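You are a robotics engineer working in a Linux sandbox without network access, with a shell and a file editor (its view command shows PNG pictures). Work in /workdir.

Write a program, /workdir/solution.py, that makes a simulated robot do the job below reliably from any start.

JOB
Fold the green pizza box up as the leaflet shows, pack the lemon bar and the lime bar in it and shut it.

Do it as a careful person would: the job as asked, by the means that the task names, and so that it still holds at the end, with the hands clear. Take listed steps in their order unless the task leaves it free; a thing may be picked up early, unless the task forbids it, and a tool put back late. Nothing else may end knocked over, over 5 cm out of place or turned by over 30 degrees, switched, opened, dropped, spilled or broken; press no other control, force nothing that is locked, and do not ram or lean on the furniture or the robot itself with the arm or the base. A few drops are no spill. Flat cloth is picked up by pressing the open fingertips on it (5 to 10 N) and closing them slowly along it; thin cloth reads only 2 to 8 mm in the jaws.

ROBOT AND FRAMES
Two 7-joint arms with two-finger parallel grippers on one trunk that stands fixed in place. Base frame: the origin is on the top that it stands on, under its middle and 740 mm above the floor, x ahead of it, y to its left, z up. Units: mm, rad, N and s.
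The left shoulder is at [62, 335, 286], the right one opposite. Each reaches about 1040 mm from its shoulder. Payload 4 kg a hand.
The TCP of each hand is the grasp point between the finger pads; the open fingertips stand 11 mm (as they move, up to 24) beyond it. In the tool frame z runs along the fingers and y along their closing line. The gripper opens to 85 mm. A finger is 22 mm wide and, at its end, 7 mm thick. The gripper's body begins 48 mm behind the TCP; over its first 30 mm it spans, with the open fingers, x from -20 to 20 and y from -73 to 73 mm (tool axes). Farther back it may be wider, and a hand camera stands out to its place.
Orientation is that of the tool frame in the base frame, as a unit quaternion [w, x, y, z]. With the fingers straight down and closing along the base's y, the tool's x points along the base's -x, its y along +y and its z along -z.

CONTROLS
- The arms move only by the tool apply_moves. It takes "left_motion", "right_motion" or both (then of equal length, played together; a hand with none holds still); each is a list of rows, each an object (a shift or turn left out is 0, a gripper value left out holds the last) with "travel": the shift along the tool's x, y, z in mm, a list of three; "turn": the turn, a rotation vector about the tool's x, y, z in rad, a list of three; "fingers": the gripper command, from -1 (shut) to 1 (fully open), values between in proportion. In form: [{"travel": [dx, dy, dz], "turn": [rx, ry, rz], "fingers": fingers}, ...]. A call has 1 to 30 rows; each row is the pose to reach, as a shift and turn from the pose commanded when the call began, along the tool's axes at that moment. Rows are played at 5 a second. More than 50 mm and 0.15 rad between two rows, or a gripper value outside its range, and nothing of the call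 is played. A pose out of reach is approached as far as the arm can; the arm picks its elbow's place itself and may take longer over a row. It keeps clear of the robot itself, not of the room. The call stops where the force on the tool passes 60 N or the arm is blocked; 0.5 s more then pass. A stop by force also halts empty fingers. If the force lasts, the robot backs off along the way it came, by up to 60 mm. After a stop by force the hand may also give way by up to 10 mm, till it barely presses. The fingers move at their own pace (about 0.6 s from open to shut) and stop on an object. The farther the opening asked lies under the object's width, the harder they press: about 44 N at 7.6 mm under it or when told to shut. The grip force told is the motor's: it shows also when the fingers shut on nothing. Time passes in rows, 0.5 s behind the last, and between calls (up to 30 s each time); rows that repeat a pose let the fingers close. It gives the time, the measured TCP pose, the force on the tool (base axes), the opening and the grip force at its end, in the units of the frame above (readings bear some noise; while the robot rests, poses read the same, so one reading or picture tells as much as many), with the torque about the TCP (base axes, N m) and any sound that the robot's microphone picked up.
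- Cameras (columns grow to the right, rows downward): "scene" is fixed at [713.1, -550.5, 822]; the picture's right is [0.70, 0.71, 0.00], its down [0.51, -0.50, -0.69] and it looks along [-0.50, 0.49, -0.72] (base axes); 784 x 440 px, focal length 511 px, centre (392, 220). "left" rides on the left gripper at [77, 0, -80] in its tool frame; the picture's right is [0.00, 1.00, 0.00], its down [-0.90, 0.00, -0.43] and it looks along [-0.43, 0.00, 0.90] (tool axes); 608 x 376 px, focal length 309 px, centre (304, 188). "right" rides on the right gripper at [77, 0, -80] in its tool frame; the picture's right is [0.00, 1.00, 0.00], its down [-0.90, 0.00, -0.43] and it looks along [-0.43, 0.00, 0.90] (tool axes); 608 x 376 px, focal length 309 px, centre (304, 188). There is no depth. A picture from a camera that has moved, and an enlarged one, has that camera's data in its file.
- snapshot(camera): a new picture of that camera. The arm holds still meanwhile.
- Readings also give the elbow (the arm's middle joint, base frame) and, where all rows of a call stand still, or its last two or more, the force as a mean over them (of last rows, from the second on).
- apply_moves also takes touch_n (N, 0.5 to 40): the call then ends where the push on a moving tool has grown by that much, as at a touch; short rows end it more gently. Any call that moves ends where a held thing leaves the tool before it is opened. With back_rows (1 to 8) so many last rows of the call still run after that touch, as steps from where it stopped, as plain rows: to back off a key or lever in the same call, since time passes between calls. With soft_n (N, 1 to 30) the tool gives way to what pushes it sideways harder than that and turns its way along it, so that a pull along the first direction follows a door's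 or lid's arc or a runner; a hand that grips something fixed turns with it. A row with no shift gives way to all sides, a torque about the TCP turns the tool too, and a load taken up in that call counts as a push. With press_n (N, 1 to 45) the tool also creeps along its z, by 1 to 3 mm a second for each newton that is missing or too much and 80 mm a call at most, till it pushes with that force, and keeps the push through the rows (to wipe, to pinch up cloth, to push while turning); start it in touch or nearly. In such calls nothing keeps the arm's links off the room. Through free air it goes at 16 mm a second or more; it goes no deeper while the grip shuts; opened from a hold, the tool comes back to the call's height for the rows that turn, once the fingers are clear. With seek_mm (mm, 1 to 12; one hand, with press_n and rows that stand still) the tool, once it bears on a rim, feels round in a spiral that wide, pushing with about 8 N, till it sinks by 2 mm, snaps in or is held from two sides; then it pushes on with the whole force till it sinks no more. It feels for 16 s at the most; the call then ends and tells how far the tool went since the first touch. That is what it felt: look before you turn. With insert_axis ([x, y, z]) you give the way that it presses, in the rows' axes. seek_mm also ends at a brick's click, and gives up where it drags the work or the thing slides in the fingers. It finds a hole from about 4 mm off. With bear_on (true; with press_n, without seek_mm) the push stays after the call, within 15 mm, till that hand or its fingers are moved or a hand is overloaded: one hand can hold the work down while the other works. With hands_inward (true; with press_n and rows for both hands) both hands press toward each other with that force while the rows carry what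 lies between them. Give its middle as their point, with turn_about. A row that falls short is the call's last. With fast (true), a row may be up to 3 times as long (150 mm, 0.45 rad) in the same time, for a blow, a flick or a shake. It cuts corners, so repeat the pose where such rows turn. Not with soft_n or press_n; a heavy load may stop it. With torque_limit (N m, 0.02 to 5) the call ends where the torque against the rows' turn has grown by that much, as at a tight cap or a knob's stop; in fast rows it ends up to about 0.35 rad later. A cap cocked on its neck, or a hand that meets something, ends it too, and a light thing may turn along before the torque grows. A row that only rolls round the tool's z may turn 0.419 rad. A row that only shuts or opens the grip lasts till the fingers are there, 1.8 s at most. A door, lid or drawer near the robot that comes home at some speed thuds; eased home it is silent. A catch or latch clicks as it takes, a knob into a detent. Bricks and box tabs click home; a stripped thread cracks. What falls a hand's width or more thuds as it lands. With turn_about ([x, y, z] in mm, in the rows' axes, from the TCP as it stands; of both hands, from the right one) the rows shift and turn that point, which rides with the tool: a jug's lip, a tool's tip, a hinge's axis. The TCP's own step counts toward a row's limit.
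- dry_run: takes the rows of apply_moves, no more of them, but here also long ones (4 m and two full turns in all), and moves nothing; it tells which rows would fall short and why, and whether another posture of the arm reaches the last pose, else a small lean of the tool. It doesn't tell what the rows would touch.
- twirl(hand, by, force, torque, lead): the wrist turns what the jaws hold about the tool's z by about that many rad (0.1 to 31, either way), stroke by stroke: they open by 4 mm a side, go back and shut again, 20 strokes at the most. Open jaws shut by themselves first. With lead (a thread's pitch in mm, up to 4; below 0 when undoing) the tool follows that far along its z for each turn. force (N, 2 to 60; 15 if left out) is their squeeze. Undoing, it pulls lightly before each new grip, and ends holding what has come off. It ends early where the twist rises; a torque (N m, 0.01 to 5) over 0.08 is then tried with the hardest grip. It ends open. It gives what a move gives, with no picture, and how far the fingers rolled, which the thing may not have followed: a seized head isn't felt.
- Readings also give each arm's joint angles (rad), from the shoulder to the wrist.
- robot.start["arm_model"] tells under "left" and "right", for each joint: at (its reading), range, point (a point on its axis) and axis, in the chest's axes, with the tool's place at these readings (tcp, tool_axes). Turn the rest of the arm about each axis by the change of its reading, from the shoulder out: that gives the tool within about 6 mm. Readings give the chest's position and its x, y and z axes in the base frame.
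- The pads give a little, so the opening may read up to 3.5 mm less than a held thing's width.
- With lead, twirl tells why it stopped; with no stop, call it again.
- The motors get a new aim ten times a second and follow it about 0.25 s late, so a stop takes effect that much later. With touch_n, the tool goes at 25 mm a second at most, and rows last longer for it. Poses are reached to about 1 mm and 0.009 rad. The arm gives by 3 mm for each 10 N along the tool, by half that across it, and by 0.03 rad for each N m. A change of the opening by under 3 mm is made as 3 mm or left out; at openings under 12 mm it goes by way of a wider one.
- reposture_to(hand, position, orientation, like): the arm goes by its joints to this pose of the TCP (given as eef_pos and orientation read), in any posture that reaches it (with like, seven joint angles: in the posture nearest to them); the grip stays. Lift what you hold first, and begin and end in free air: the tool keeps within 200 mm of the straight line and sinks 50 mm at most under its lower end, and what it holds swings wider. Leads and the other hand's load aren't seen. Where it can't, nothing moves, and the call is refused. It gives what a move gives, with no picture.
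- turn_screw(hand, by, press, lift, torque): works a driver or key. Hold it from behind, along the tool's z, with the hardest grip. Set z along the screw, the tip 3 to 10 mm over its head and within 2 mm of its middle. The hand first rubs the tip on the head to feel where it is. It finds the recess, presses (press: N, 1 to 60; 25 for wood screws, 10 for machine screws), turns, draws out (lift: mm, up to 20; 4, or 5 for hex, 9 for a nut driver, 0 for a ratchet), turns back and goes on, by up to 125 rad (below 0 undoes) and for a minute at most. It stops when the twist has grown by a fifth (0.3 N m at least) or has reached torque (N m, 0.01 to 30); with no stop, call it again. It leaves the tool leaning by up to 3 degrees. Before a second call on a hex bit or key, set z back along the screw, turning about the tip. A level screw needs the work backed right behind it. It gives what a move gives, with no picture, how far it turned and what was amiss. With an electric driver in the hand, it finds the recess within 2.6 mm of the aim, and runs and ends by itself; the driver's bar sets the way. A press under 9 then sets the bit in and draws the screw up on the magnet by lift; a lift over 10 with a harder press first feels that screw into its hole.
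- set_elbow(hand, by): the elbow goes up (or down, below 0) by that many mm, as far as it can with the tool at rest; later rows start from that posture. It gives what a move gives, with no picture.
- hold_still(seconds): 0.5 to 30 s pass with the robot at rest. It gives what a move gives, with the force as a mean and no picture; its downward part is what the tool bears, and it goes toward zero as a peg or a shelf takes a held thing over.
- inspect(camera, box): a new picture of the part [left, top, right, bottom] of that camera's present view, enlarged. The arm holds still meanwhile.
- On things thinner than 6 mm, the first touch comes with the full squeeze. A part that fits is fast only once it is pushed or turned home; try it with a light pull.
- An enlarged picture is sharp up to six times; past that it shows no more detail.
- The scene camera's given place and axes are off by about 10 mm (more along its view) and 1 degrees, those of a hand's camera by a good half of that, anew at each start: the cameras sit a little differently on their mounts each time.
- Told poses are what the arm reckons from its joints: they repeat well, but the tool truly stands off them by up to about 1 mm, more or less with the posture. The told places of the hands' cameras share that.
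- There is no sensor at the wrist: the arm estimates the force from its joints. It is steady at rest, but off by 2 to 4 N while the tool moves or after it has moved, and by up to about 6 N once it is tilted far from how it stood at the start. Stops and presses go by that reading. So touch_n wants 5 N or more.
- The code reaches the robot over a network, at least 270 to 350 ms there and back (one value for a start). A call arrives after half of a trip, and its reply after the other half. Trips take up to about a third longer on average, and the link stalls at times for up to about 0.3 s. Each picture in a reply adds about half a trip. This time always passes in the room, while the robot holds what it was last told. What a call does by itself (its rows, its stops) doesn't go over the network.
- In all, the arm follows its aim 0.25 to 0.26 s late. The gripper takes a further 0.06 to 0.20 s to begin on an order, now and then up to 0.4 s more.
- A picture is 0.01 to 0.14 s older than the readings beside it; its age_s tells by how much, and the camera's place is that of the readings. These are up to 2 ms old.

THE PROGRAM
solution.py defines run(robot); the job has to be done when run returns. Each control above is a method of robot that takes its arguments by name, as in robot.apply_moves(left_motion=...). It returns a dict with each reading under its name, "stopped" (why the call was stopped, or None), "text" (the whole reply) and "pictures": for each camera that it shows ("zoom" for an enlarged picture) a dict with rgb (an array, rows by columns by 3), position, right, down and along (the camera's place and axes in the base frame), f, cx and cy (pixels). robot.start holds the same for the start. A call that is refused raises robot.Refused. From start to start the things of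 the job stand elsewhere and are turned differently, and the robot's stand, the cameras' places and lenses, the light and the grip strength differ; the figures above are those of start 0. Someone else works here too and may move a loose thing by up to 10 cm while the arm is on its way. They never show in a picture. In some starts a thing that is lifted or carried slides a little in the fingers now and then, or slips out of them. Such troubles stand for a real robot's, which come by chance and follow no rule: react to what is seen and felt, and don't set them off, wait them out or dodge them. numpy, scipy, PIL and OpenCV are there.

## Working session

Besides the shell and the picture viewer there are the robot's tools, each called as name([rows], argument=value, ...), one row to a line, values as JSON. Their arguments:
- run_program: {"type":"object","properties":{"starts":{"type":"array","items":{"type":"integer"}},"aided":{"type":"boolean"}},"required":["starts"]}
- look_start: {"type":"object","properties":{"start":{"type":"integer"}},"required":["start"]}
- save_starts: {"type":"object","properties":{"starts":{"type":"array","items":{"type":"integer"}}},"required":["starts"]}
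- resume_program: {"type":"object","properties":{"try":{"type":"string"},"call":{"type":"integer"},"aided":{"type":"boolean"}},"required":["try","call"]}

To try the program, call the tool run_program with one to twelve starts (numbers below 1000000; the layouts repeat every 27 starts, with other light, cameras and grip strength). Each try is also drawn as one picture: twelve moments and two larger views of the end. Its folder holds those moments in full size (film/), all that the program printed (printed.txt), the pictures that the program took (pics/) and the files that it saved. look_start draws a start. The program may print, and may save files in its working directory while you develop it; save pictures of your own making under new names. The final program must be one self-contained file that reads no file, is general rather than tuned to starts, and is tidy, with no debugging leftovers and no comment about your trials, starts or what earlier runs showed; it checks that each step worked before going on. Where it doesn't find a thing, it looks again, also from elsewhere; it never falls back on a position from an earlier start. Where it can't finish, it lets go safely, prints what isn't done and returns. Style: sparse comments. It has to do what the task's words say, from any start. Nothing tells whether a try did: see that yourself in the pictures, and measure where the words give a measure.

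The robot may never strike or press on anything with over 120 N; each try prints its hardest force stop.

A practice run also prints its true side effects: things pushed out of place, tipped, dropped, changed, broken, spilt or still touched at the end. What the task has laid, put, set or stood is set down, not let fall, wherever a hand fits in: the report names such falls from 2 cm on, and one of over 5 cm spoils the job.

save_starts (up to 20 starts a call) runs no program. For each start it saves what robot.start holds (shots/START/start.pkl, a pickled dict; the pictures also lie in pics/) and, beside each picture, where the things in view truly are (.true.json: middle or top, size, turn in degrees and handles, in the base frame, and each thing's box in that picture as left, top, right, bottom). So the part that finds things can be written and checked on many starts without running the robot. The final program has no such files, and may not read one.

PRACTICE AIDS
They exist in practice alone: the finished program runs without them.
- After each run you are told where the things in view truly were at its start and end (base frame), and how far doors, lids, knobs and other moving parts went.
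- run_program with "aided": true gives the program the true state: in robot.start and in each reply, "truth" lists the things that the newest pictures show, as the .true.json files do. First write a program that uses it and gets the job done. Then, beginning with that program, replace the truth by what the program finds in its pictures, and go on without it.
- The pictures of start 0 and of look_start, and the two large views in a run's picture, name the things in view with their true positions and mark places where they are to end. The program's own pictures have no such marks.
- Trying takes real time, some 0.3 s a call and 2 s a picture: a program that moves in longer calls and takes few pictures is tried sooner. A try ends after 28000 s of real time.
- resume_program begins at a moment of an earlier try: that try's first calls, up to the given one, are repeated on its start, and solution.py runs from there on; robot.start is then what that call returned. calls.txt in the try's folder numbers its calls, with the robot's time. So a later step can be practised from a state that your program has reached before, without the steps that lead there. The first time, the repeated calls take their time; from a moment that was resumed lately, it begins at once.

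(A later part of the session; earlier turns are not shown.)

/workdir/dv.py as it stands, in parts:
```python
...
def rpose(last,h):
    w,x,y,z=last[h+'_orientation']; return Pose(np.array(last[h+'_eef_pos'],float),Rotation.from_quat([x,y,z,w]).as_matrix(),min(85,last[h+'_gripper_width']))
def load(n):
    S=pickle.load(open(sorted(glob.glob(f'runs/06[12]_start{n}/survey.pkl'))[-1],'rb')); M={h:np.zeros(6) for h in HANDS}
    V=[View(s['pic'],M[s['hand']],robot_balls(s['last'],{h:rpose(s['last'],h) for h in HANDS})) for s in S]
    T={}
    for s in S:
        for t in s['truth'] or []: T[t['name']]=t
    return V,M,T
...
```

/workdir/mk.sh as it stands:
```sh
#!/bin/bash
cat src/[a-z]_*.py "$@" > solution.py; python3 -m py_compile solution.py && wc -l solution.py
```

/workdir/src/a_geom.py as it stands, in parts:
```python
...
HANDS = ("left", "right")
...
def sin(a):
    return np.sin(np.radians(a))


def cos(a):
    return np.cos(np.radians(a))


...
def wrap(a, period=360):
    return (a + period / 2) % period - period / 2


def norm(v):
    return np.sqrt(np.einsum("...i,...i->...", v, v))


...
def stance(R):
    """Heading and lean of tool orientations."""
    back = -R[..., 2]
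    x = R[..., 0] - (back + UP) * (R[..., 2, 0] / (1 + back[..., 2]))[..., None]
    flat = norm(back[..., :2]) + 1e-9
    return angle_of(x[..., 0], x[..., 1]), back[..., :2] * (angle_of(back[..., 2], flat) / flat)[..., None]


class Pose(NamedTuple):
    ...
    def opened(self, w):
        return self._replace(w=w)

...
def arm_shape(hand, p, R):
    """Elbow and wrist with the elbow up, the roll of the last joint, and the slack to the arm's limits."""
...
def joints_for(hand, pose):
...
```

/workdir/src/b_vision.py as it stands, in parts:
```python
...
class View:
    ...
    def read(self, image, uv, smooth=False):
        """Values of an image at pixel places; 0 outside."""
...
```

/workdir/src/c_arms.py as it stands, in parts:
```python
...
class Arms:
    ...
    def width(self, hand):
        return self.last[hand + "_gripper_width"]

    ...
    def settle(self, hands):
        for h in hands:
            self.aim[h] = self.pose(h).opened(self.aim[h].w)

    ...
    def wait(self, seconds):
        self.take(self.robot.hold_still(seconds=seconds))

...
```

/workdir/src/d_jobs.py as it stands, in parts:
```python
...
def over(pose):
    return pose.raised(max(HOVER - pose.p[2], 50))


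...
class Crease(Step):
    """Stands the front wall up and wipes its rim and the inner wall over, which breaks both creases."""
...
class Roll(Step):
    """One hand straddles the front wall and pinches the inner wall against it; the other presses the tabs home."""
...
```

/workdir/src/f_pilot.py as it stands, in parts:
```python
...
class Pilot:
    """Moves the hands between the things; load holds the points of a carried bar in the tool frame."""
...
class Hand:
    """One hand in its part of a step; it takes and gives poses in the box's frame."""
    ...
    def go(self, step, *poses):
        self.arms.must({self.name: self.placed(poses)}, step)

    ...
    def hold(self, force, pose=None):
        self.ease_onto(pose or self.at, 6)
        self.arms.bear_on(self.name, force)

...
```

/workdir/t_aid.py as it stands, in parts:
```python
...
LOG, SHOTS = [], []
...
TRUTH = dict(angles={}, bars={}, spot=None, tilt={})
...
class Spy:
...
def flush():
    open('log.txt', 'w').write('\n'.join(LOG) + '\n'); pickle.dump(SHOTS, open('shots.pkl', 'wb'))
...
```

```bash
cd /workdir; cat e25.py e30.py e31.py | cut -c1-220; grep -l "58" runs/04[0-3]*/printed.txt; cat runs/042_start26/printed.txt | cut -c1-160 | head -40
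```

```text
def run(robot):
    b=Bot(robot); b.snap('scene'); b.angles(); b.box=b.tbox
    F=b.T(270)
    free(b,'right',20); b.box=b.tbox
    press(b,'right',-30,60,b.T(90,(-10,0)),35)
    P=lambda u,z:b.at(20,-81.5-u,z,F,0,(-11,0))
    b.go('to',left=[b.at(-60,-215,100,b.T(220)),P(115,80),P(115,20)])
    b.go('raise',v=10,left=[P(108*np.cos(a),80*np.sin(a)) for a in rad([20,35,45,55,65,75,85])]+[P(1.5,80)])
    b.go('wt',v=6,left=[P(-1.5*np.cos(a)-28*np.sin(a),52.5+28*np.cos(a)-1.5*np.sin(a)) for a in rad([15,30,45,60,75,90])])
    b.go('slide',v=8,left=[P(-49,51)])
    O=lambda u,z:P(u-22,z)
    for A,r in (([15,30],22),([45,60],26),([70,80],30)):
        b.go('iw',v=6,left=[O(-7.3-r*np.cos(a)+1.5*np.sin(a),52.5-r*np.sin(a)-1.5*np.cos(a)) for a in rad(A)])
    b.go('home',v=4,left=[O(-4,21)])
    b.go('home',v=4,left=[O(0,21)])
    b.go('off',v=10,left=[O(-20,21),O(-20,70)])
def run(robot):
    b=Bot(robot); b.snap('scene'); b.angles(); b.box=b.tbox
    bear(b,'right',35)
    S=lambda u,z,lam,w,side=0:cage(b,u-w*np.cos(rad(lam)),z+w*np.sin(rad(lam)),lam,w,side,35)
    b.go('turn',left=[(b.cmd['left'][0]+[0,0,30],),b.at(20,-130,110,b.T(180)),b.at(20,-130,110,b.T(90)),S(75,90,0,50,-14),S(70,43,30,50,-14)])
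    G=lambda tag,v,*way:insist(b,tag,v,'left',list(way),'right')
    G('roll',10,S(30,41,30,48,-14),S(6,40,30,45,-8))
    G('roll',6,S(4,40,25,39,-6),S(3,40,20,35,-4))
    G('roll',4,S(3,39,10,32))
    G('roll',4,S(3,33,0,26))
    G('roll',4,S(3,29,0,20))
    G('roll',4,S(2,28,0,15))
    G('roll',4,S(2,28,0,9),(None,),(None,))
    free(b,'right',70)
    R=b.T(180,(-16,0))
    b.go('to',right=[b.at(-60,20,80,b.T(135,(-16,0))),b.at(-62,-20,80,R),b.at(-56,-78,70,R)])
    for z in (54,50,46,42):
        b.go('top',v=4,right=[b.at(-56,-78,z,R)])
    G('open',10,S(3,28,0,14),(None,),(None,))
    G('open',10,S(12,28,0,32),(None,),(None,))
    b.go('up',right=[b.at(-56,-78,70,R),b.at(-70,0,90,R)])
    G('up',10,S(12,80,0,32))
def run(robot):
    b=Bot(robot); b.snap('scene'); b.angles(); b.box=b.tbox
    S=lambda u,z,lam,w,side=0:cage(b,u-w*np.cos(rad(lam)),z+w*np.sin(rad(lam)),lam,w,side,35)
    G=lambda tag,v,*way:b.go(tag,v=v,left=list(way))
    G('in',10,S(12,20,0,32))
    G('pinch',10,S(1.5,20,0,12),(None,),(None,))
    G('pinch',10,S(0,20,0,7),(None,),(None,))
    R=b.T(180,(-16,0))
    b.go('to',right=[b.at(-62,-20,80,R),b.at(-56,-78,70,R)])
    for z in (54,50,46,42):
        b.go('top',v=4,right=[b.at(-56,-78,z,R)])
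    G('pinch',10,S(-3,20,0,0),(None,),(None,))
    G('open',10,S(3,20,0,14),(None,),(None,))
    G('open',10,S(12,20,0,32),(None,),(None,))
    b.go('up',right=[b.at(-56,-78,70,R),b.at(-70,0,90,R)])
    G('up',10,S(12,80,0,32))
    print(b.last['text'])
runs/040_start26/printed.txt
runs/041_start26/printed.txt
runs/042_start26/printed.txt
      T: pizza box=[213, -127, 1]y178 lemon bar=[242, 140, 10]y-119 lime bar=[19, 144, 10]y160 LBE=86 IW=57 BW=1 LS=87 WT=46 RBE=94 FW=51 RS=90 L=-0
[258] bear |L F(0 -1 -1) |R e(0 0 0) w0 F(-3 3 38)
[265] turn |L e(-1 0 0) w51 F(-1 -1 0) |R F(-3 3 38)
[268] turn |L e(-1 0 0) w50 F(1 -1 -1) |R F(-3 2 38)
      T: LS=86
[270] roll |L e(0 1 0) w45 F(2 2 0) |R F(-3 2 38)
      T: FW=82
[271] roll |L e(0 0 -1) w35 F(0 0 -2) |R F(-2 3 38)
      T: WT=49 IW=60 FW=86
[272] roll |L e(1 0 0) w32 F(2 1 1) |R F(-2 2 38)
      T: WT=54 IW=65 FW=87
[274] roll |L e(0 0 1) w26 F(2 0 4) |R F(-3 2 38)
      T: WT=63 IW=80 FW=88 LS=87
[275] roll |L e(0 0 1) w20 F(0 -1 4) |R F(-4 2 38)
      T: WT=64 IW=93 FW=89
[276] roll |L e(0 0 1) w16 F(0 -5 1) |R F(-3 0 36)
      T: WT=66 IW=100
[278] roll |L e(0 -1 -1) w10 F(0 -6 -1) |R F(-3 0 36)
      T: WT=69 IW=109 FW=90 LS=88
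      T: pizza box=[213, -126, 2]y178 WT=70 BW=0
      T: L=0
[284] top |L F(2 -2 0) |R e(0 1 2) w0 F(-2 0 6)
[285] top |L F(2 -2 0) |R e(0 1 5) w0 F(-4 -2 16)
      T: BW=-0
[286] top |L F(2 -1 0) |R e(0 1 9) w0 F(-6 -2 26)
[287] top |L F(3 -1 0) |R e(0 1 13) w0 F(-7 -3 33)
      T: pizza box=[213, -126, 2]y178t1 IW=108 BW=-1
[289] open |L e(0 1 0) w14 F(1 -2 -1) |R F(-7 -2 32)
      T: pizza box=[214, -126, 3]y178t1 L=-0
[290] open |L e(0 1 0) w32 F(1 -1 1) |R F(-6 -2 32)
[292] up |L F(1 -1 1) |R e(1 0 0) w0 F(-2 1 0)
      T: pizza box=[214, -126, 2]y178 BW=0 L=0
[294] up |L e(0 0 -1) w32 F(1 -2 -2) |R F(-3 1 0)
```

```bash
cd /workdir; cat > dj.py <<'E'
exec(open('dv.py').read())
S=pickle.load(open(sorted(glob.glob(f'runs/{sys.argv[1]}'))[-1]+'/shots.pkl','rb'))
for s in S[4::int(sys.argv[2])]:
    o=f"{s['call']:3d}"
    for h in HANDS:
        q=rpose(s['last'],h); j=np.array(s['last'][h+'_joint angles']); m=joints_for(h,q)
        o+=f" | {norm(arm_shape(h,q.p,q.R)[0]-s['last'][h+'_elbow']):3.0f} q{np.round(np.degrees(j)).astype(int)} m{np.round(np.degrees(m[[0,1,6]])).astype(int)}"
    print(o)
E
python3 dj.py 063_start0 2
```

```text
 18 | 126 q[ 50  30 -49 118  52  34  35] m[86 21 82] | 105 q[ 14  26 -45 119  31  55 -67] m[ 49  19 -37]
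 35 |  31 q[ 41  19 -14 124  -8  21 -58] m[ 54  19 -65] |  75 q[  34   16  -47  131   10   47 -123] m[  75   11 -109]
 52 | 104 q[ 58  28 -41 117  47  32  36] m[89 22 78] | 107 q[ 13  25 -47 121  31  54 -67] m[ 50  18 -37]
 70 |  18 q[ 48  18  -8 125 -14  21 -55] m[ 56  18 -67] |  73 q[  36   15  -48  132    9   47 -125] m[  78   10 -112]
 86 |  70 q[ 55  33 -25  98  17  53  -9] m[72 30  6] |  14 q[ 18 -25   4 120   2  85  -3] m[ 14 -25  -1]
 96 |  31 q[ 38  25 -12 110  -2  38 -47] m[ 48  24 -48] |  22 q[ 59  12 -15 130   5  39 102] m[ 74  11 107]
115 |  61 q[ 61  28 -23 105  14  49  86] m[78 26 99] |   9 q[ 33  17   6 123 -18  38 -11] m[ 29  17 -26]
132 |   5 q[40 32 -1 95  0 53 47] m[42 32 46] |  13 q[ 57  13  -7 129  22  34 100] m[ 64  13 118]
147 |  21 q[ 76  30  -6 100  16  41  40] m[81 30 52] |  43 q[ 50  30  19 103 -17  61 -21] m[ 38  29 -36]
162 | 124 q[158 -27 113  84  25  85 -21] m[24 17  0] |  21 q[64 45 -6 69  5 66 39] m[68 46 42]
179 | 213 q[175 -41 106 117  47  59  45] m[47 21 91] | 103 q[ 57  29  43 109 -25  51 -94] m[  28   25 -120]
188 | 218 q[175 -41 105 117  47  60  45] m[47 21 91] | 103 q[ 56  29  43 109 -25  52 -94] m[  27   25 -120]
197 | 214 q[175 -41 106 117  47  60  45] m[47 21 91] | 101 q[ 57  29  43 109 -25  51 -95] m[  28   25 -121]
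206 | 210 q[175 -40 107 118  47  59  45] m[47 21 91] | 105 q[ 57  30  43 109 -25  52 -94] m[  27   25 -120]
```

```bash
cd /workdir; for d in runs/03[5-9]* runs/04[01]*; do if grep -q "slide" $d/printed.txt; then echo $d; grep -A16 -m1 raise $d/printed.txt | cut -c1-130; fi; done | head -70
```

```text
runs/035_start26
[234] raise |L e(0 0 0) w0 F(1 0 0) |R F(-2 -2 37)
      T: IW=5 WT=6 FW=87 LFE=89 LS=86
[235] wt |L e(0 2 0) w0 F(-1 2 2) |R F(-2 -2 37)
      T: IW=11 WT=22 FW=91 LFE=91
[237] wt |L e(0 1 1) w0 F(0 0 2) |R F(-3 -1 34)
      T: IW=10 WT=55 LFE=94 RFE=94
[238] wt |L e(-1 0 4) w0 F(-8 16 23) |R F(2 -11 24)
      T: pizza box=[212, -131, 1]y179 IW=6 WT=83 FW=90 RFE=92 LFE=90 LS=89
[240] slide |L e(-1 15 4) w0 F(-4 4 9) |R F(1 -5 36) left hand out of reach, approached as far as the arm can: row 2 (row 2: the a
      T: IW=5 BW=1
{'left': ([1.536, 0.606, 0.471, 1.929, -0.428, 0.67, 0.796], [75.1, 89.0, 629.9]), 'right': ([0.597, 0.56, 0.051, 2.484, -0.548, 0
Traceback (most recent call last):
  File "solution.py", line 241, in run
runs/036_start26
[234] raise |L e(0 1 -1) w0 F(0 -1 -1) |R F(0 -1 36)
      T: IW=5 WT=6 LS=85 FW=87 LFE=89
[238] wt |L e(0 1 5) w0 F(-2 2 11) |R F(-1 -2 36)
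      T: WT=75 IW=14 FW=91 RFE=97 LS=87 LFE=98
[239] slide |L e(1 2 3) w0 F(2 4 8) |R F(-2 -2 36)
      T: IW=15 WT=77 RFE=99 LFE=99
[240] iw |L e(1 -2 3) w0 F(1 -3 4) |R F(-3 -2 40)
      T: IW=47 WT=75 RFE=94 LS=88 LFE=94
[242] iw |L e(0 -3 2) w0 F(0 -3 3) |R F(-2 -2 35)
      T: IW=68 WT=79 FW=88 RFE=91 LFE=90
[243] iw |L e(1 -3 1) w0 F(0 -4 2) |R F(-2 -2 36)
      T: IW=86 WT=81 FW=89 RFE=90
[244] home |L e(1 -8 3) w0 F(1 -13 1) |R F(-3 -1 35)
      T: pizza box=[212, -129, 1]y179 IW=88 WT=80
[245] home |L e(2 -10 3) w0 F(2 -15 1) |R F(-4 2 34)
      T: pizza box=[212, -128, 1]y179 WT=77 IW=93
[248] off |L e(0 0 0) w0 F(1 -2 -2) |R F(-3 2 35)
```

```bash
cd /workdir; cat > x_base.py <<'E'


import types
def rig(robot):
    R = Spy(robot); A = Arms(R); R.snapshot(camera='left'); R.snapshot(camera='right')
    P = Pilot.__new__(Pilot); P.arms = A
    for h in HANDS: A.aim[h] = A.aim[h].opened(0 if A.width(h) < 3 else round(A.width(h)))
    return R, A, P
def pick(step, part, p, heading, lean=None):
    def d(w):
        q = w.poses[1]; hd, ln = stance(q.R)
        return norm(q.p[:2] - p[:2]) + abs(wrap(hd - heading)) + (0 if lean is None else 3 * norm(ln - lean))
    return min(step.parts[part], key=d)
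def experiment(f):
    def run(robot):
        try: f(*rig(robot))
        except Exception: LOG.append(traceback.format_exc()[-400:])
        flush()
    return run
E
cat > x1.py <<'E'

@experiment
def run(R, A, P):
    st = Crease(); spot = TRUTH['spot'].copy()
    hand = Hand(P, 'left', pick(st, 0, np.array([-20, -208]), 90, np.zeros(2)), spot); holder = Hand(P, 'right', pick(st, 1, np.array([-34, 170]), 90, np.array([-10, 0])), spot)
    at = hand.at; E = lambda u, z: at(u - 22, z)
    holder.hold(35)
    hand.go(30, at(115, 15))
    hand.go(10, *[at(108 * cos(a), 80 * sin(a)) for a in (18, 35, 45, 55, 65, 75, 85)], at(1.5, 80))
    hand.go(6, *[at(-1.5 * cos(a) - 28 * sin(a), 52.5 + 28 * cos(a) - 1.5 * sin(a)) for a in range(15, 76, 15)])
    hand.go(6, at(-56, 64))
    for u, z in ((-35, 53), (-30, 48), (-25, 43), (-20, 38), (-15, 33), (-11, 29), (-7, 25), (-3, 25)):
        hand.go(4, E(u, z))
    A.wait(3)
    hand.go(10, E(-20, 25), E(-38, 45))
    hand.go(20, E(-38, 100)); A.wait(2)
E
./mk.sh t_aid.py x_base.py x1.py; sed -n '203,207p' runs/063_start38/calls.txt
```

```text
1842 solution.py
203 435.3 s snapshot
204 442.5 s apply_moves
205 444.5 s apply_moves
206 444.8 s snapshot
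207 445.2 s snapshot
```

resume_program(try="063_start38", call=205, aided=true)

```text
start 38: the program ran to its end; ended at 479 s after 20 calls; force stops 0; side effects: gift lid is still touched; picture: runs/064_start38/film.png
truly, at the start (base frame, mm): green pizza box middle [174.0, -176.0, 2.0], turned 171.0 degrees; lemon bar middle [134.0, 115.0, 10.0], turned 98.0 degrees; green pizza box inside top [174.0, -177.0, 3.0], turned 171.0 degrees; lime bar middle [159.0, 227.0, 10.0], turned -47.0 degrees; green pizza box left side middle [275.0, -191.0, 2.0], turned to -0.0 degrees (shut 90.0, open 0.0); green pizza box left back ear middle [258.0, -297.0, 2.0], turned to 0.0 degrees (shut 90.0, open 0.0); green pizza box left front ear middle [291.0, -85.0, 2.0], turned to -0.0 degrees (shut 90.0, open 0.0); green pizza box left lid wing middle [232.0, -400.0, 2.0], turned to 0.0 degrees (shut 90.0, open 0.0); green pizza box inner wall middle [199.0, -13.0, 2.0], turned to 0.0 degrees (shut 90.0, open 0.0); green pizza box back wall middle [158.0, -282.0, 2.0], turned to -0.0 degrees (shut 90.0, open 0.0)
truly, at the end (base frame, mm): green pizza box middle [270.0, -111.0, 2.0], turned 173.0 degrees; lemon bar middle [134.0, 115.0, 10.0], turned 98.0 degrees; lime bar middle [159.0, 227.0, 10.0], turned -47.0 degrees; green pizza box lid middle [243.0, -318.0, 1.0], turned to 0.6 degrees (shut 90.0, open 0.0); green pizza box left lid wing middle [333.0, -333.0, 2.0], turned to 0.6 degrees (shut 90.0, open 0.0); green pizza box back wall middle [256.0, -217.0, 2.0], turned to -0.7 degrees (shut 90.0, open 0.0); green pizza box inner wall middle [282.0, -20.0, 62.0], turned to 46.5 degrees (shut 90.0, open 0.0); green pizza box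 left back ear middle [307.0, -194.0, 27.0], turned to 91.1 degrees (shut 90.0, open 0.0); green pizza box left front ear middle [327.0, -39.0, 27.0], turned to 88.6 degrees (shut 90.0, open 0.0); green pizza box wall top middle [285.0, 2.0, 44.0], turned to 49.4 degrees (shut 90.0, open 0.0); green pizza box left side middle [346.0, -121.0, 27.0], turned to 90.1 degrees (shut 90.0, open 0.0); green pizza box right back ear middle [212.0, -184.0, 27.0], turned to 86.6 degrees (shut 90.0, open 0.0); green pizza box front wall middle [283.0, -14.0, 21.0], turned to 50.5 degrees (shut 90.0, open 0.0); green pizza box right lid wing middle [151.0, -310.0, 2.0], turned to 0.1 degrees (shut 90.0, open 0.0); green pizza box right side middle [194.0, -101.0, 27.0], turned to 90.5 degrees (shut 90.0, open 0.0); green pizza box lid flap middle [230.0, -415.0, 2.0], turned to 0.1 degrees (shut 90.0, open 0.0)
truly, parts that move: green pizza box left side turns from 90 (shut) to 0 (open) degrees: -0 at the start, -0 to 158.9 on the way, 90.1 at the end; green pizza box left back ear turns from 90 (shut) to 0 (open) degrees: 0 at the start, -72 to 159.4 on the way, 91.1 at the end; green pizza box left front ear turns from 90 (shut) to 0 (open) degrees: -0 at the start, -72.1 to 157.6 on the way, 88.6 at the end; green pizza box left lid wing turns from 90 (shut) to 0 (open) degrees: 0 at the start, 0 to 0.6 on the way, 0.6 at the end; green pizza box inner wall turns from 90 (shut) to 0 (open) degrees: 0 at the start, 0 to 81.5 on the way, 46.5 at the end; green pizza box back wall turns from 90 (shut) to 0 (open) degrees: -0 at the start, -2.4 to 0.2 on the way, -0.7 at the end; green pizza box right side turns from 90 (shut) to 0 (open) degrees: -0 at the start, -0.1 to 157.8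 on the way, 90.5 at the end; green pizza box front wall turns from 90 (shut) to 0 (open) degrees: -0 at the start, -0.1 to 90.6 on the way, 50.5 at the end
```

```bash
cd /workdir; cat > lx.sh <<'E'
#!/bin/bash
d=$(ls -d runs/$1 | tail -1); tail -n ${2:-30} $d/log.txt | sed -E 's/ +#([0-9]+) [0-9]+s (apply|hold_)/\1/; s/ w0\/[0-9]+//g' | cut -c1-${3:-170}
E
chmod +x lx.sh; ./lx.sh '064*' 15
```

```text
6 |l*16 p(300 -20 104) F(0 3 1) |r F(-3 -2 35)  T: inner=5 rim=6 front=86 box(270 -111 173)
7 |l*10 p(297 -49 85) F(-1 3 4) |r F(-3 -1 35)  T: inner=12 rim=66 front=91 e--=93 s+=90
8 |l*5 p(293 -78 89) F(0 2 2) |r F(-3 -1 35)  T: inner=9 rim=69 e--=92
9 |l*3 p(293 -78 79) F(-1 1 4) |r F(-3 -2 35)  T: rim=81 front=90 e--=90
10 |l*2 p(294 -74 74) F(-1 1 3) |r F(-3 -2 35)  T: rim=94 front=84 e+-=93
11 |l*2 p(294 -73 72) F(-2 -4 7) |r F(-3 -2 35)  T: inner=16 rim=92
12 |l*2 p(294 -69 66) F(-3 -6 5) |r F(-3 -2 35)  T: inner=39 rim=85 e+-=90
13 |l*2 p(295 -62 59) F(-2 -6 1) |r F(-3 -2 35)  T: inner=71 rim=77 front=87
14 |l*2 p(296 -57 55) F(-2 -3 0) |r F(-3 -1 35)  T: inner=81 rim=83 front=89
15 |l*2 p(296 -56 54) F(-3 -6 7) |r F(-3 -1 35)  T: rim=84
16 |l*1 p(296 -56 54) F(-2 -13 5) |r F(-3 -1 35) 
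17 |l F(-2 -12 5) |r F(-3 0 35) 
18 |l*5 p(293 -81 70) F(0 2 0) |r F(-3 -1 35)  T: inner=56 rim=63 lid=1 back=-1 front=74
19 |l*3 p(293 -81 125) F(-2 2 -1) |r F(-2 0 34)  T: inner=46 rim=49 front=50
20 |l F(-2 2 -1) |r F(-3 -1 35) 
```

```bash
cd /workdir; cat > x1.py <<'E'

@experiment
def run(R, A, P):
    st = Crease(); spot = TRUTH['spot'].copy()
    hand = Hand(P, 'left', pick(st, 0, np.array([-20, -208]), 90, np.zeros(2)), spot); holder = Hand(P, 'right', pick(st, 1, np.array([-34, 170]), 90, np.array([-10, 0])), spot)
    at = hand.at; E = lambda u, z: at(u - 22, z)
    holder.hold(35)
    hand.go(30, at(115, 15))
    hand.go(10, *[at(108 * cos(a), 80 * sin(a)) for a in (18, 35, 45, 55, 65, 75, 85)], at(1.5, 80))
    hand.go(6, *[at(-1.5 * cos(a) - 28 * sin(a), 52.5 + 28 * cos(a) - 1.5 * sin(a)) for a in range(15, 76, 15)], at(-56, 64))
    for u, z in ((-32, 54), (-22, 49), (-15, 44), (-9, 39), (-4, 34), (0, 30), (3, 28)):
        hand.go(4, E(u, z))
    A.wait(3)
    hand.go(10, E(-20, 28), E(-38, 45))
    hand.go(20, E(-38, 120))
    st = Roll(); hand = Hand(P, 'left', pick(st, 0, np.array([-35, -140]), 180, np.array([0, -30])), TRUTH['spot'].copy()); at = hand.at
    hand.go(30, over(at(70, 43, 30, 50))); A.settle(['left'])
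    hand.go(30, at(70, 43, 30, 50))
    hand.go(10, at(30, 41, 30, 48), at(8, 40, 30, 45))
    for q in (at(7, 40, 25, 39), at(7, 40, 20, 35), at(7, 39, 10, 32), at(6, 33, 0, 26), at(5, 26, 0, 20), at(3, 22, 0, 15)): hand.go(5, q)
    hand.go(4, *[at(0, 20, 0, 7)] * 4)
E
./mk.sh t_aid.py x_base.py x1.py
```

```text
1847 solution.py
```

resume_program(try="063_start38", call=205, aided=true)

```text
start 38: the program ran to its end; ended at 492 s after 27 calls; force stops 0; side effects: gift front is still touched; gift inner is still touched; gift lid is still touched; picture: runs/065_start38/film.png
truly, at the start (base frame, mm): green pizza box middle [174.0, -176.0, 2.0], turned 171.0 degrees; lemon bar middle [134.0, 115.0, 10.0], turned 98.0 degrees; green pizza box inside top [174.0, -177.0, 3.0], turned 171.0 degrees; lime bar middle [159.0, 227.0, 10.0], turned -47.0 degrees; green pizza box left side middle [275.0, -191.0, 2.0], turned to -0.0 degrees (shut 90.0, open 0.0); green pizza box left back ear middle [258.0, -297.0, 2.0], turned to 0.0 degrees (shut 90.0, open 0.0); green pizza box left front ear middle [291.0, -85.0, 2.0], turned to -0.0 degrees (shut 90.0, open 0.0); green pizza box left lid wing middle [232.0, -400.0, 2.0], turned to 0.0 degrees (shut 90.0, open 0.0); green pizza box inner wall middle [199.0, -13.0, 2.0], turned to 0.0 degrees (shut 90.0, open 0.0); green pizza box back wall middle [158.0, -282.0, 2.0], turned to -0.0 degrees (shut 90.0, open 0.0)
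truly, at the end (base frame, mm): green pizza box middle [270.0, -109.0, 2.0], turned 173.0 degrees; lemon bar middle [134.0, 115.0, 10.0], turned 98.0 degrees; green pizza box inside top [270.0, -111.0, 3.0], turned 173.0 degrees; lime bar middle [159.0, 227.0, 10.0], turned -47.0 degrees; green pizza box wall top middle [280.0, -32.0, 54.0], turned to 74.3 degrees (shut 90.0, open 0.0); green pizza box inner wall middle [280.0, -35.0, 29.0], turned to 105.9 degrees (shut 90.0, open 0.0); green pizza box front wall middle [281.0, -28.0, 27.0], turned to 89.8 degrees (shut 90.0, open 0.0); green pizza box lid middle [243.0, -317.0, 1.0], turned to 0.4 degrees (shut 90.0, open 0.0); green pizza box left lid wing middle [333.0, -332.0, 2.0], turned to 0.6 degrees (shut 90.0, open 0.0); green pizza box back wall middle [256.0, -216.0, 2.0], turned to -0.5 degrees (shut 90.0, open 0.0); green pizza box left side middle [346.0, -119.0, 27.0], turned to 90.2 degrees (shut 90.0, open 0.0); green pizza box left back ear middle [308.0, -193.0, 27.0], turned to 91.1 degrees (shut 90.0, open 0.0); green pizza box right lid wing middle [152.0, -308.0, 2.0], turned to 0.2 degrees (shut 90.0, open 0.0); green pizza box right side middle [194.0, -99.0, 27.0], turned to 90.3 degrees (shut 90.0, open 0.0); green pizza box lid flap middle [230.0, -413.0, 2.0], turned to 0.1 degrees (shut 90.0, open 0.0)
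truly, parts that move: green pizza box left side turns from 90 (shut) to 0 (open) degrees: -0 at the start, -0 to 90.3 on the way, 90.2 at the end; green pizza box left back ear turns from 90 (shut) to 0 (open) degrees: 0 at the start, 0 to 91.2 on the way, 91.1 at the end; green pizza box left front ear turns from 90 (shut) to 0 (open) degrees: -0 at the start, -0 to 91.7 on the way, 89.6 at the end; green pizza box left lid wing turns from 90 (shut) to 0 (open) degrees: 0 at the start, 0 to 0.6 on the way, 0.6 at the end; green pizza box inner wall turns from 90 (shut) to 0 (open) degrees: 0 at the start, 0 to 113.9 on the way, 105.9 at the end; green pizza box back wall turns from 90 (shut) to 0 (open) degrees: -0 at the start, -5 to 0.1 on the way, -0.5 at the end; green pizza box wall top turns from 90 (shut) to 0 (open) degrees: 0.4 at the start, 0.4 to 94.4 on the way, 74.3 at the end; green pizza box lid turns from 90 (shut) to 0 (open) degrees: -0.1 at the start, -0.1 to 3.9 on the way, 0.4 at the end
```

```bash
cd /workdir; ./lx.sh '065*' 22 | sed 's/|r F([^)]*)//'
```

```text
6 |l*16 p(300 -20 105) F(0 3 0)   T: inner=5 rim=6 front=86 box(270 -111 173)
7 |l*15 p(294 -78 89) F(0 1 3)   T: inner=10 rim=69 front=91 e--=92 s+=90
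8 |l*3 p(294 -75 79) F(0 0 2)   T: rim=84 front=86 e--=90
9 |l*3 p(294 -68 76) F(-2 -2 6)   T: rim=94 front=78 e+-=91
10 |l*3 p(295 -65 76) F(-3 -6 12)   T: inner=13 rim=93 e+-=90
11 |l*2 p(296 -63 74) F(-4 -12 16)   T: inner=31 rim=82 lid=2 back=-3
12 |l*2 p(296 -60 67) F(-3 -15 11)   T: inner=85 rim=49 lid=4 back=-5 front=83
13 |l*2 p(297 -49 56) F(-1 -7 0)   T: inner=114 rim=66 front=90 box(270 -109 173)
14 |l*1 p(297 -49 56) F(-2 -11 2)   T: inner=113 rim=67
15 |l F(-2 -11 1)   T: inner=110 rim=70
16 |l*6 p(293 -81 70) F(-2 2 1)   T: inner=106 rim=73 lid=1 back=-1
17 |l*4 p(292 -82 146) F(0 1 1)  
18 |l*12 p(322 26 145) w50/0 F(-1 -1 0)  
19 |l*3 p(321 26 73) w50/0 F(-1 0 -1)  
20 |l*7 p(314 -33 70) w45/0 F(0 0 -1)  
21 |l*1 p(314 -33 69) w39/0 F(2 -1 -1)  
22 |l*1 p(314 -34 68) w35/0 F(0 -1 -1)  
23 |l*2 p(313 -37 65) w32/0 F(0 1 1)  
24 |l*2 p(313 -39 57) w26/0 F(-1 0 -1)  
25 |l*2 p(313 -37 50) w20/0 F(-2 0 1)  
26 |l*1 p(314 -37 46) w15/0 F(-1 0 1)  
27 |l*4 p(314 -36 46) w10/16 F(-2 1 6)  
```

```bash
cd /workdir && wc -l src/*.py && cat mk.sh && cat src/a_geom.py | head -c 20000
```

```text
  282 src/a_geom.py
  306 src/b_vision.py
   90 src/c_arms.py
  396 src/d_jobs.py
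  152 src/e_plan.py
  185 src/f_pilot.py
  316 src/g_job.py
 1727 total
#!/bin/bash
cat src/[a-z]_*.py "$@" > solution.py; python3 -m py_compile solution.py && wc -l solution.py
"""Folds the green pizza box, packs the lemon bar and the lime bar in it and shuts it."""
import collections
import contextlib
import functools
import itertools
import re
from typing import NamedTuple

import cv2
import numpy as np
from scipy import ndimage, optimize
from scipy.spatial import cKDTree
from scipy.spatial.transform import Rotation

HANDS = ("left", "right")
SIDE = {"left": 1, "right": -1}
OTHER = {"left": "right", "right": "left"}
UP = np.array([0.0, 0.0, 1.0])


class Trouble(Exception):
    pass


class DeadEnd(Trouble):
    pass


# ---------------------------------------------------------------- geometry (mm, degrees)

def sin(a):
    return np.sin(np.radians(a))


def cos(a):
    return np.cos(np.radians(a))


def angle_of(x, y):
    return np.degrees(np.arctan2(y, x))


def wrap(a, period=360):
    return (a + period / 2) % period - period / 2


def norm(v):
    return np.sqrt(np.einsum("...i,...i->...", v, v))


def turn(v):
    return Rotation.from_rotvec(np.radians(np.reshape(v, (-1, 3)))).as_matrix().reshape(np.shape(v) + (3,))


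def turn_of(R):
    return np.degrees(Rotation.from_matrix(R).as_rotvec())


def yaw(a):
    return turn(np.multiply.outer(a, UP))


def tool(heading, lean=(0, 0)):
    """Fingers down, camera toward the heading, wrist leaning toward the vector lean."""
    return turn(np.asarray(lean, float) @ [[0, 1, 0], [-1, 0, 0]]) @ yaw(heading) @ np.diag([1.0, -1.0, -1.0])


def stance(R):
    """Heading and lean of tool orientations."""
    back = -R[..., 2]
    x = R[..., 0] - (back + UP) * (R[..., 2, 0] / (1 + back[..., 2]))[..., None]
    flat = norm(back[..., :2]) + 1e-9
    return angle_of(x[..., 0], x[..., 1]), back[..., :2] * (angle_of(back[..., 2], flat) / flat)[..., None]


class Pose(NamedTuple):
    p: np.ndarray
    R: np.ndarray
    w: float = 0.0

    def raised(self, dz):
        return self._replace(p=self.p + dz * UP)

    def opened(self, w):
        return self._replace(w=w)

    def placed(self, spot):
        """From the frame of a thing at spot (x, y, yaw) into the base frame."""
        return Pose(place(self.p, spot), yaw(spot[2]) @ self.R, self.w)

    def mirrored(self, sx):
        M = np.diag([sx, 1, 1])
        return Pose(M @ self.p, M @ self.R @ np.diag([1, sx, 1]), self.w)


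def place(points, spot):
    return np.asarray(points, float) @ yaw(spot[2]).T + [spot[0], spot[1], 0]


def place_all(points, spots):
    moved = points.reshape(-1, 3) @ yaw(spots[:, 2]).swapaxes(1, 2) + (spots * [1, 1, 0])[:, None]
    return moved.reshape(len(spots), *points.shape)


def unplace(points, spot):
    return (np.asarray(points, float) - [spot[0], spot[1], 0]) @ yaw(spot[2])


def between(poses, step, twist=8.0):
    """Rows that lead in straight lines from the first pose through the others."""
    rows = []
    for a, b in zip(poses, poses[1:]):
        d = turn_of(a.R.T @ b.R)
        n = max(1, int(np.ceil(max(norm(b.p - a.p) / step, norm(d) / twist) - 1e-6)))
        rows += [Pose(a.p + (b.p - a.p) * k / n, a.R @ turn(d * k / n), b.w) for k in range(1, n + 1)]
    return rows


# ---------------------------------------------------------------- the robot's shape

UPPER_ARM, FOREARM, WRIST = 420.8, 314.4, 309.5
LENS = np.array([77.0, 0.0, -80.0])
LENS_TILT = 25.6


def shoulder(hand):
    return np.array([62.0, 335.0 * SIDE[hand], 286.0])


def tip_reach(w):
    return np.sqrt(57.5 ** 2 - (w / 2 - 5.5) ** 2) - 33


def tip_at(x, y, z, R, edge=0.0, w=0.0):
    """Pose with the fingertip (or its edge along the tool's x) over x, y and its lowest corner at height z."""
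    t = tip_reach(w)
    corners = np.array([[a, b, t] for a in (-11, 11) for b in (-w / 2 - 6.5, w / 2 + 6.5)]) @ R.T
    p = np.array([x, y, 0.0]) - R @ [edge, 0, t]
    p[2] = z - corners[:, 2].min()
    return Pose(p, R, w)


def lens_at(point, heading):
    """Pose with the hand camera at point, looking straight down."""
    R = tool(heading) @ turn([0, LENS_TILT, 0])
    return Pose(np.asarray(point, float) - R @ LENS, R)


def hand_balls(w):
    """Balls (x, y, z, radius) that fill the hand, in the tool frame; the first four are the pads."""
    t, half = tip_reach(w), w / 2
    paired = [(0, half + 1, t - 11, 11), (0, half + 4, t - 27, 12), (0, half + 9, t - 49, 19),
              (0, 27 + 0.6 * half, -43, 19), (0, 44 + 0.24 * half, -63, 19), (-33, 14, -105, 24), (54, 28, -161, 21)]
    single = [(0, 0, -58, 20), (78, 0, -91, 20), (52, 0, -105, 14), (54, 0, -161, 21), (0, 0, -104, 42)]
    single += [(0, 0, z, 45) for z in range(-135, -311, -35)]
    return np.array([(x, s * y, z, r) for x, y, z, r in paired for s in (-1, 1)] + single, float)


def balls_of(poses):
    """Centres (pose, ball, xyz) and radii of the hand's balls."""
    return np.array([hand_balls(q.w)[:, :3] @ q.R.T + q.p for q in poses]), hand_balls(0)[:, 3]


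def arm_shape(hand, p, R):
    """Elbow and wrist with the elbow up, the roll of the last joint, and the slack to the arm's limits."""
    wrist = p - WRIST * R[..., 2]
    d = wrist - shoulder(hand)
    far, out, bearing = norm(d), norm(d[..., :2]), angle_of(d[..., 0], d[..., 1])
    bend = np.clip((UPPER_ARM ** 2 + far ** 2 - FOREARM ** 2) / (2 * UPPER_ARM * far), -1, 1)
    rise = angle_of(out, d[..., 2]) + np.degrees(np.arccos(bend))
    elbow = shoulder(hand) + UPPER_ARM * np.stack([cos(rise) * cos(bearing), cos(rise) * sin(bearing), sin(rise)], -1)
    nod = np.degrees(np.arccos(np.clip(((wrist - elbow) * R[..., 2]).sum(-1) / FOREARM, -1, 1)))
    roll = wrap(stance(R)[0] - bearing)
    slack = np.minimum.reduce([far - 245, 725 - far, out - 90, 2 * (112 - nod), 168 - abs(roll), 2 * (168 - abs(bearing))])
    return elbow, wrist, roll, slack


def arm_balls(hand, elbow, wrist):
    top = shoulder(hand)
    centres = [top + (elbow - top) * k for k in (0.37, 0.58, 0.79, 1.0)] + [elbow + (wrist - elbow) * k for k in (0.25, 0.5, 0.75, 1.0)]
    return np.stack(centres, -2), np.full(8, 55.0)


def joints_for(hand, pose):
    elbow, wrist, roll, _ = arm_shape(hand, pose.p, pose.R)
    d = wrist - shoulder(hand)
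    bearing = angle_of(d[0], d[1])
    out = np.array([cos(bearing), sin(bearing), 0])
    slopes = [angle_of(v[2], v @ out) % 360 for v in (elbow - shoulder(hand), wrist - elbow, pose.R[:, 2])]
    slopes[0] = wrap(slopes[0])
    return np.radians([-SIDE[hand] * bearing, slopes[0], 0, slopes[1] - slopes[0], 0, slopes[2] - slopes[1], -SIDE[hand] * roll])


def ball_gap(a, ra, b, rb):
    return (norm(a[..., :, None, :] - b[..., None, :, :]) - ra[:, None] - rb).min((-1, -2))


def trunk_gap(P):
    """Distance from points to the mast and the arms' columns."""
    x, y, z = P[..., 0], abs(P[..., 1]), P[..., 2]
    foot = np.hypot(np.maximum(np.hypot(x + 5, y) - 48, 0), np.maximum(z - 120, 0))
    bracket = norm(np.maximum(np.stack([abs(x + 30) - 100, y - 25, abs(z - 83) - 13], -1), 0))
    k = np.clip((-0.29 * (x + 5) + 0.957 * (z - 95)), 0, 900)
    pole = norm(np.stack([x + 5 + 0.29 * k, y, z - 95 - 0.957 * k], -1)) - 30
    column = np.hypot(np.hypot(x - 60, y - 330), np.maximum(z - 286, 0)) - np.interp(z, [200, 250], [47, 58])
    return np.minimum.reduce([foot, bracket, pole, column])


# ---------------------------------------------------------------- the box
# Box frame: origin under the middle of the floor, y toward the lid. Outlines are those of the flat blank.

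CARD = 3.0
SIDE_X, END_Y, WALL, LID_X, LID_LENGTH, FLAP = 76.5, 81.5, 51.0, 72.0, 152.5, 43.0
FLAP_Y = END_Y + WALL + LID_LENGTH
BAR = np.array([109.0, 49.0, 19.0])


def both_halves(half):
    return [(-x, y) for x, y in half[::-1]] + half


def panel_table():
    """name: (parent, outline); the hinge is the outline's closing edge."""
    table = {
        "floor": (None, [(-76.5, -81.5), (76.5, -81.5), (76.5, 81.5), (-76.5, 81.5)]),
        "front": ("floor", both_halves([(77, -132.5), (77, -81.5)])),
        "rim": ("front", both_halves([(73, -139.8), (73, -132.5)])),
        "inner": ("rim", both_halves([(25, -188), (27, -191.2), (57, -191.2), (59, -188), (71, -188), (73, -139.8)])),
        "back": ("floor", both_halves([(76.5, 132.5), (76.5, 81.5)])),
        "lid": ("back", both_halves([(72, 285), (72, 132.5)])),
        "flap": ("lid", both_halves([(56, 328), (67.5, 285)])),
    }
    for sx in (-1, 1):
        table["side", sx] = ("floor", [(sx * x, y) for x, y in [(76.5, -78), (127.5, -78), (127.5, 78), (76.5, 78)]])
        wing = [(72, 139), (90, 147), (104, 161), (112, 175), (115, 187), (115, 263), (72, 279)]
        table["wing", sx] = ("lid", [(sx * x, y) for x, y in wing])
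        for sy in (-1, 1):
            ear = [(79.5, 78), (79.5, 137), (115.5, 137), (125.5, 117), (125.5, 78)]
            table["ear", sx, sy] = (("side", sx), [(sx * x, sy * y) for x, y in ear])
    return {name: (parent, np.array([(x, y, CARD / 2) for x, y in outline])) for name, (parent, outline) in table.items()}


PANELS = panel_table()


def folded(angles):
    """name: (R, t) that takes the flat panel to its place in the box frame."""
    moves = {"floor": (np.eye(3), np.zeros(3))}
    for name, (parent, outline) in PANELS.items():
        if parent:
            axis = (outline[-1] - outline[0]) / norm(outline[-1] - outline[0])
            axis *= np.sign(np.cross(axis, outline.mean(0) - outline[0])[2])
            R = turn(axis * angles.get(name, 0))
            Rp, tp = moves[parent]
            moves[name] = (Rp @ R, Rp @ (outline[0] - R @ outline[0]) + tp)
    return moves


def inside(outline, P):
    a, b = outline[:, :2], np.roll(outline[:, :2], -1, 0)
    x, y = P[..., 0, None], P[..., 1, None]
    spans = (a[:, 1] > y) != (b[:, 1] > y)
    return (spans & (x < a[:, 0] + (y - a[:, 1]) * (b[:, 0] - a[:, 0]) / (b[:, 1] - a[:, 1] + 1e-9))).sum(-1) % 2 == 1


def along_edge(a, b, step, ends=0.0):
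    n = max(1, int(round(norm(b - a) / step)))
    return a + (b - a) * (np.arange(n)[:, None] + ends) / n


def box_points(angles, step=12.0, names=None, filled=True):
    points = []
    for name, (R, t) in folded(angles).items():
        if names is None or name in names:
            outline = PANELS[name][1]
            flat = [along_edge(a, b, step) for a, b in zip(outline, np.roll(outline, -1, 0))]
            if filled:
                lo, hi = outline.min(0), outline.max(0)
                grid = np.mgrid[lo[0] + step / 2:hi[0]:step, lo[1] + step / 2:hi[1]:step, CARD / 2:CARD:CARD].reshape(3, -1).T
                flat.append(grid[inside(outline, grid)])
            points.append(np.vstack(flat) @ R.T + t)
    return np.vstack(points)
```

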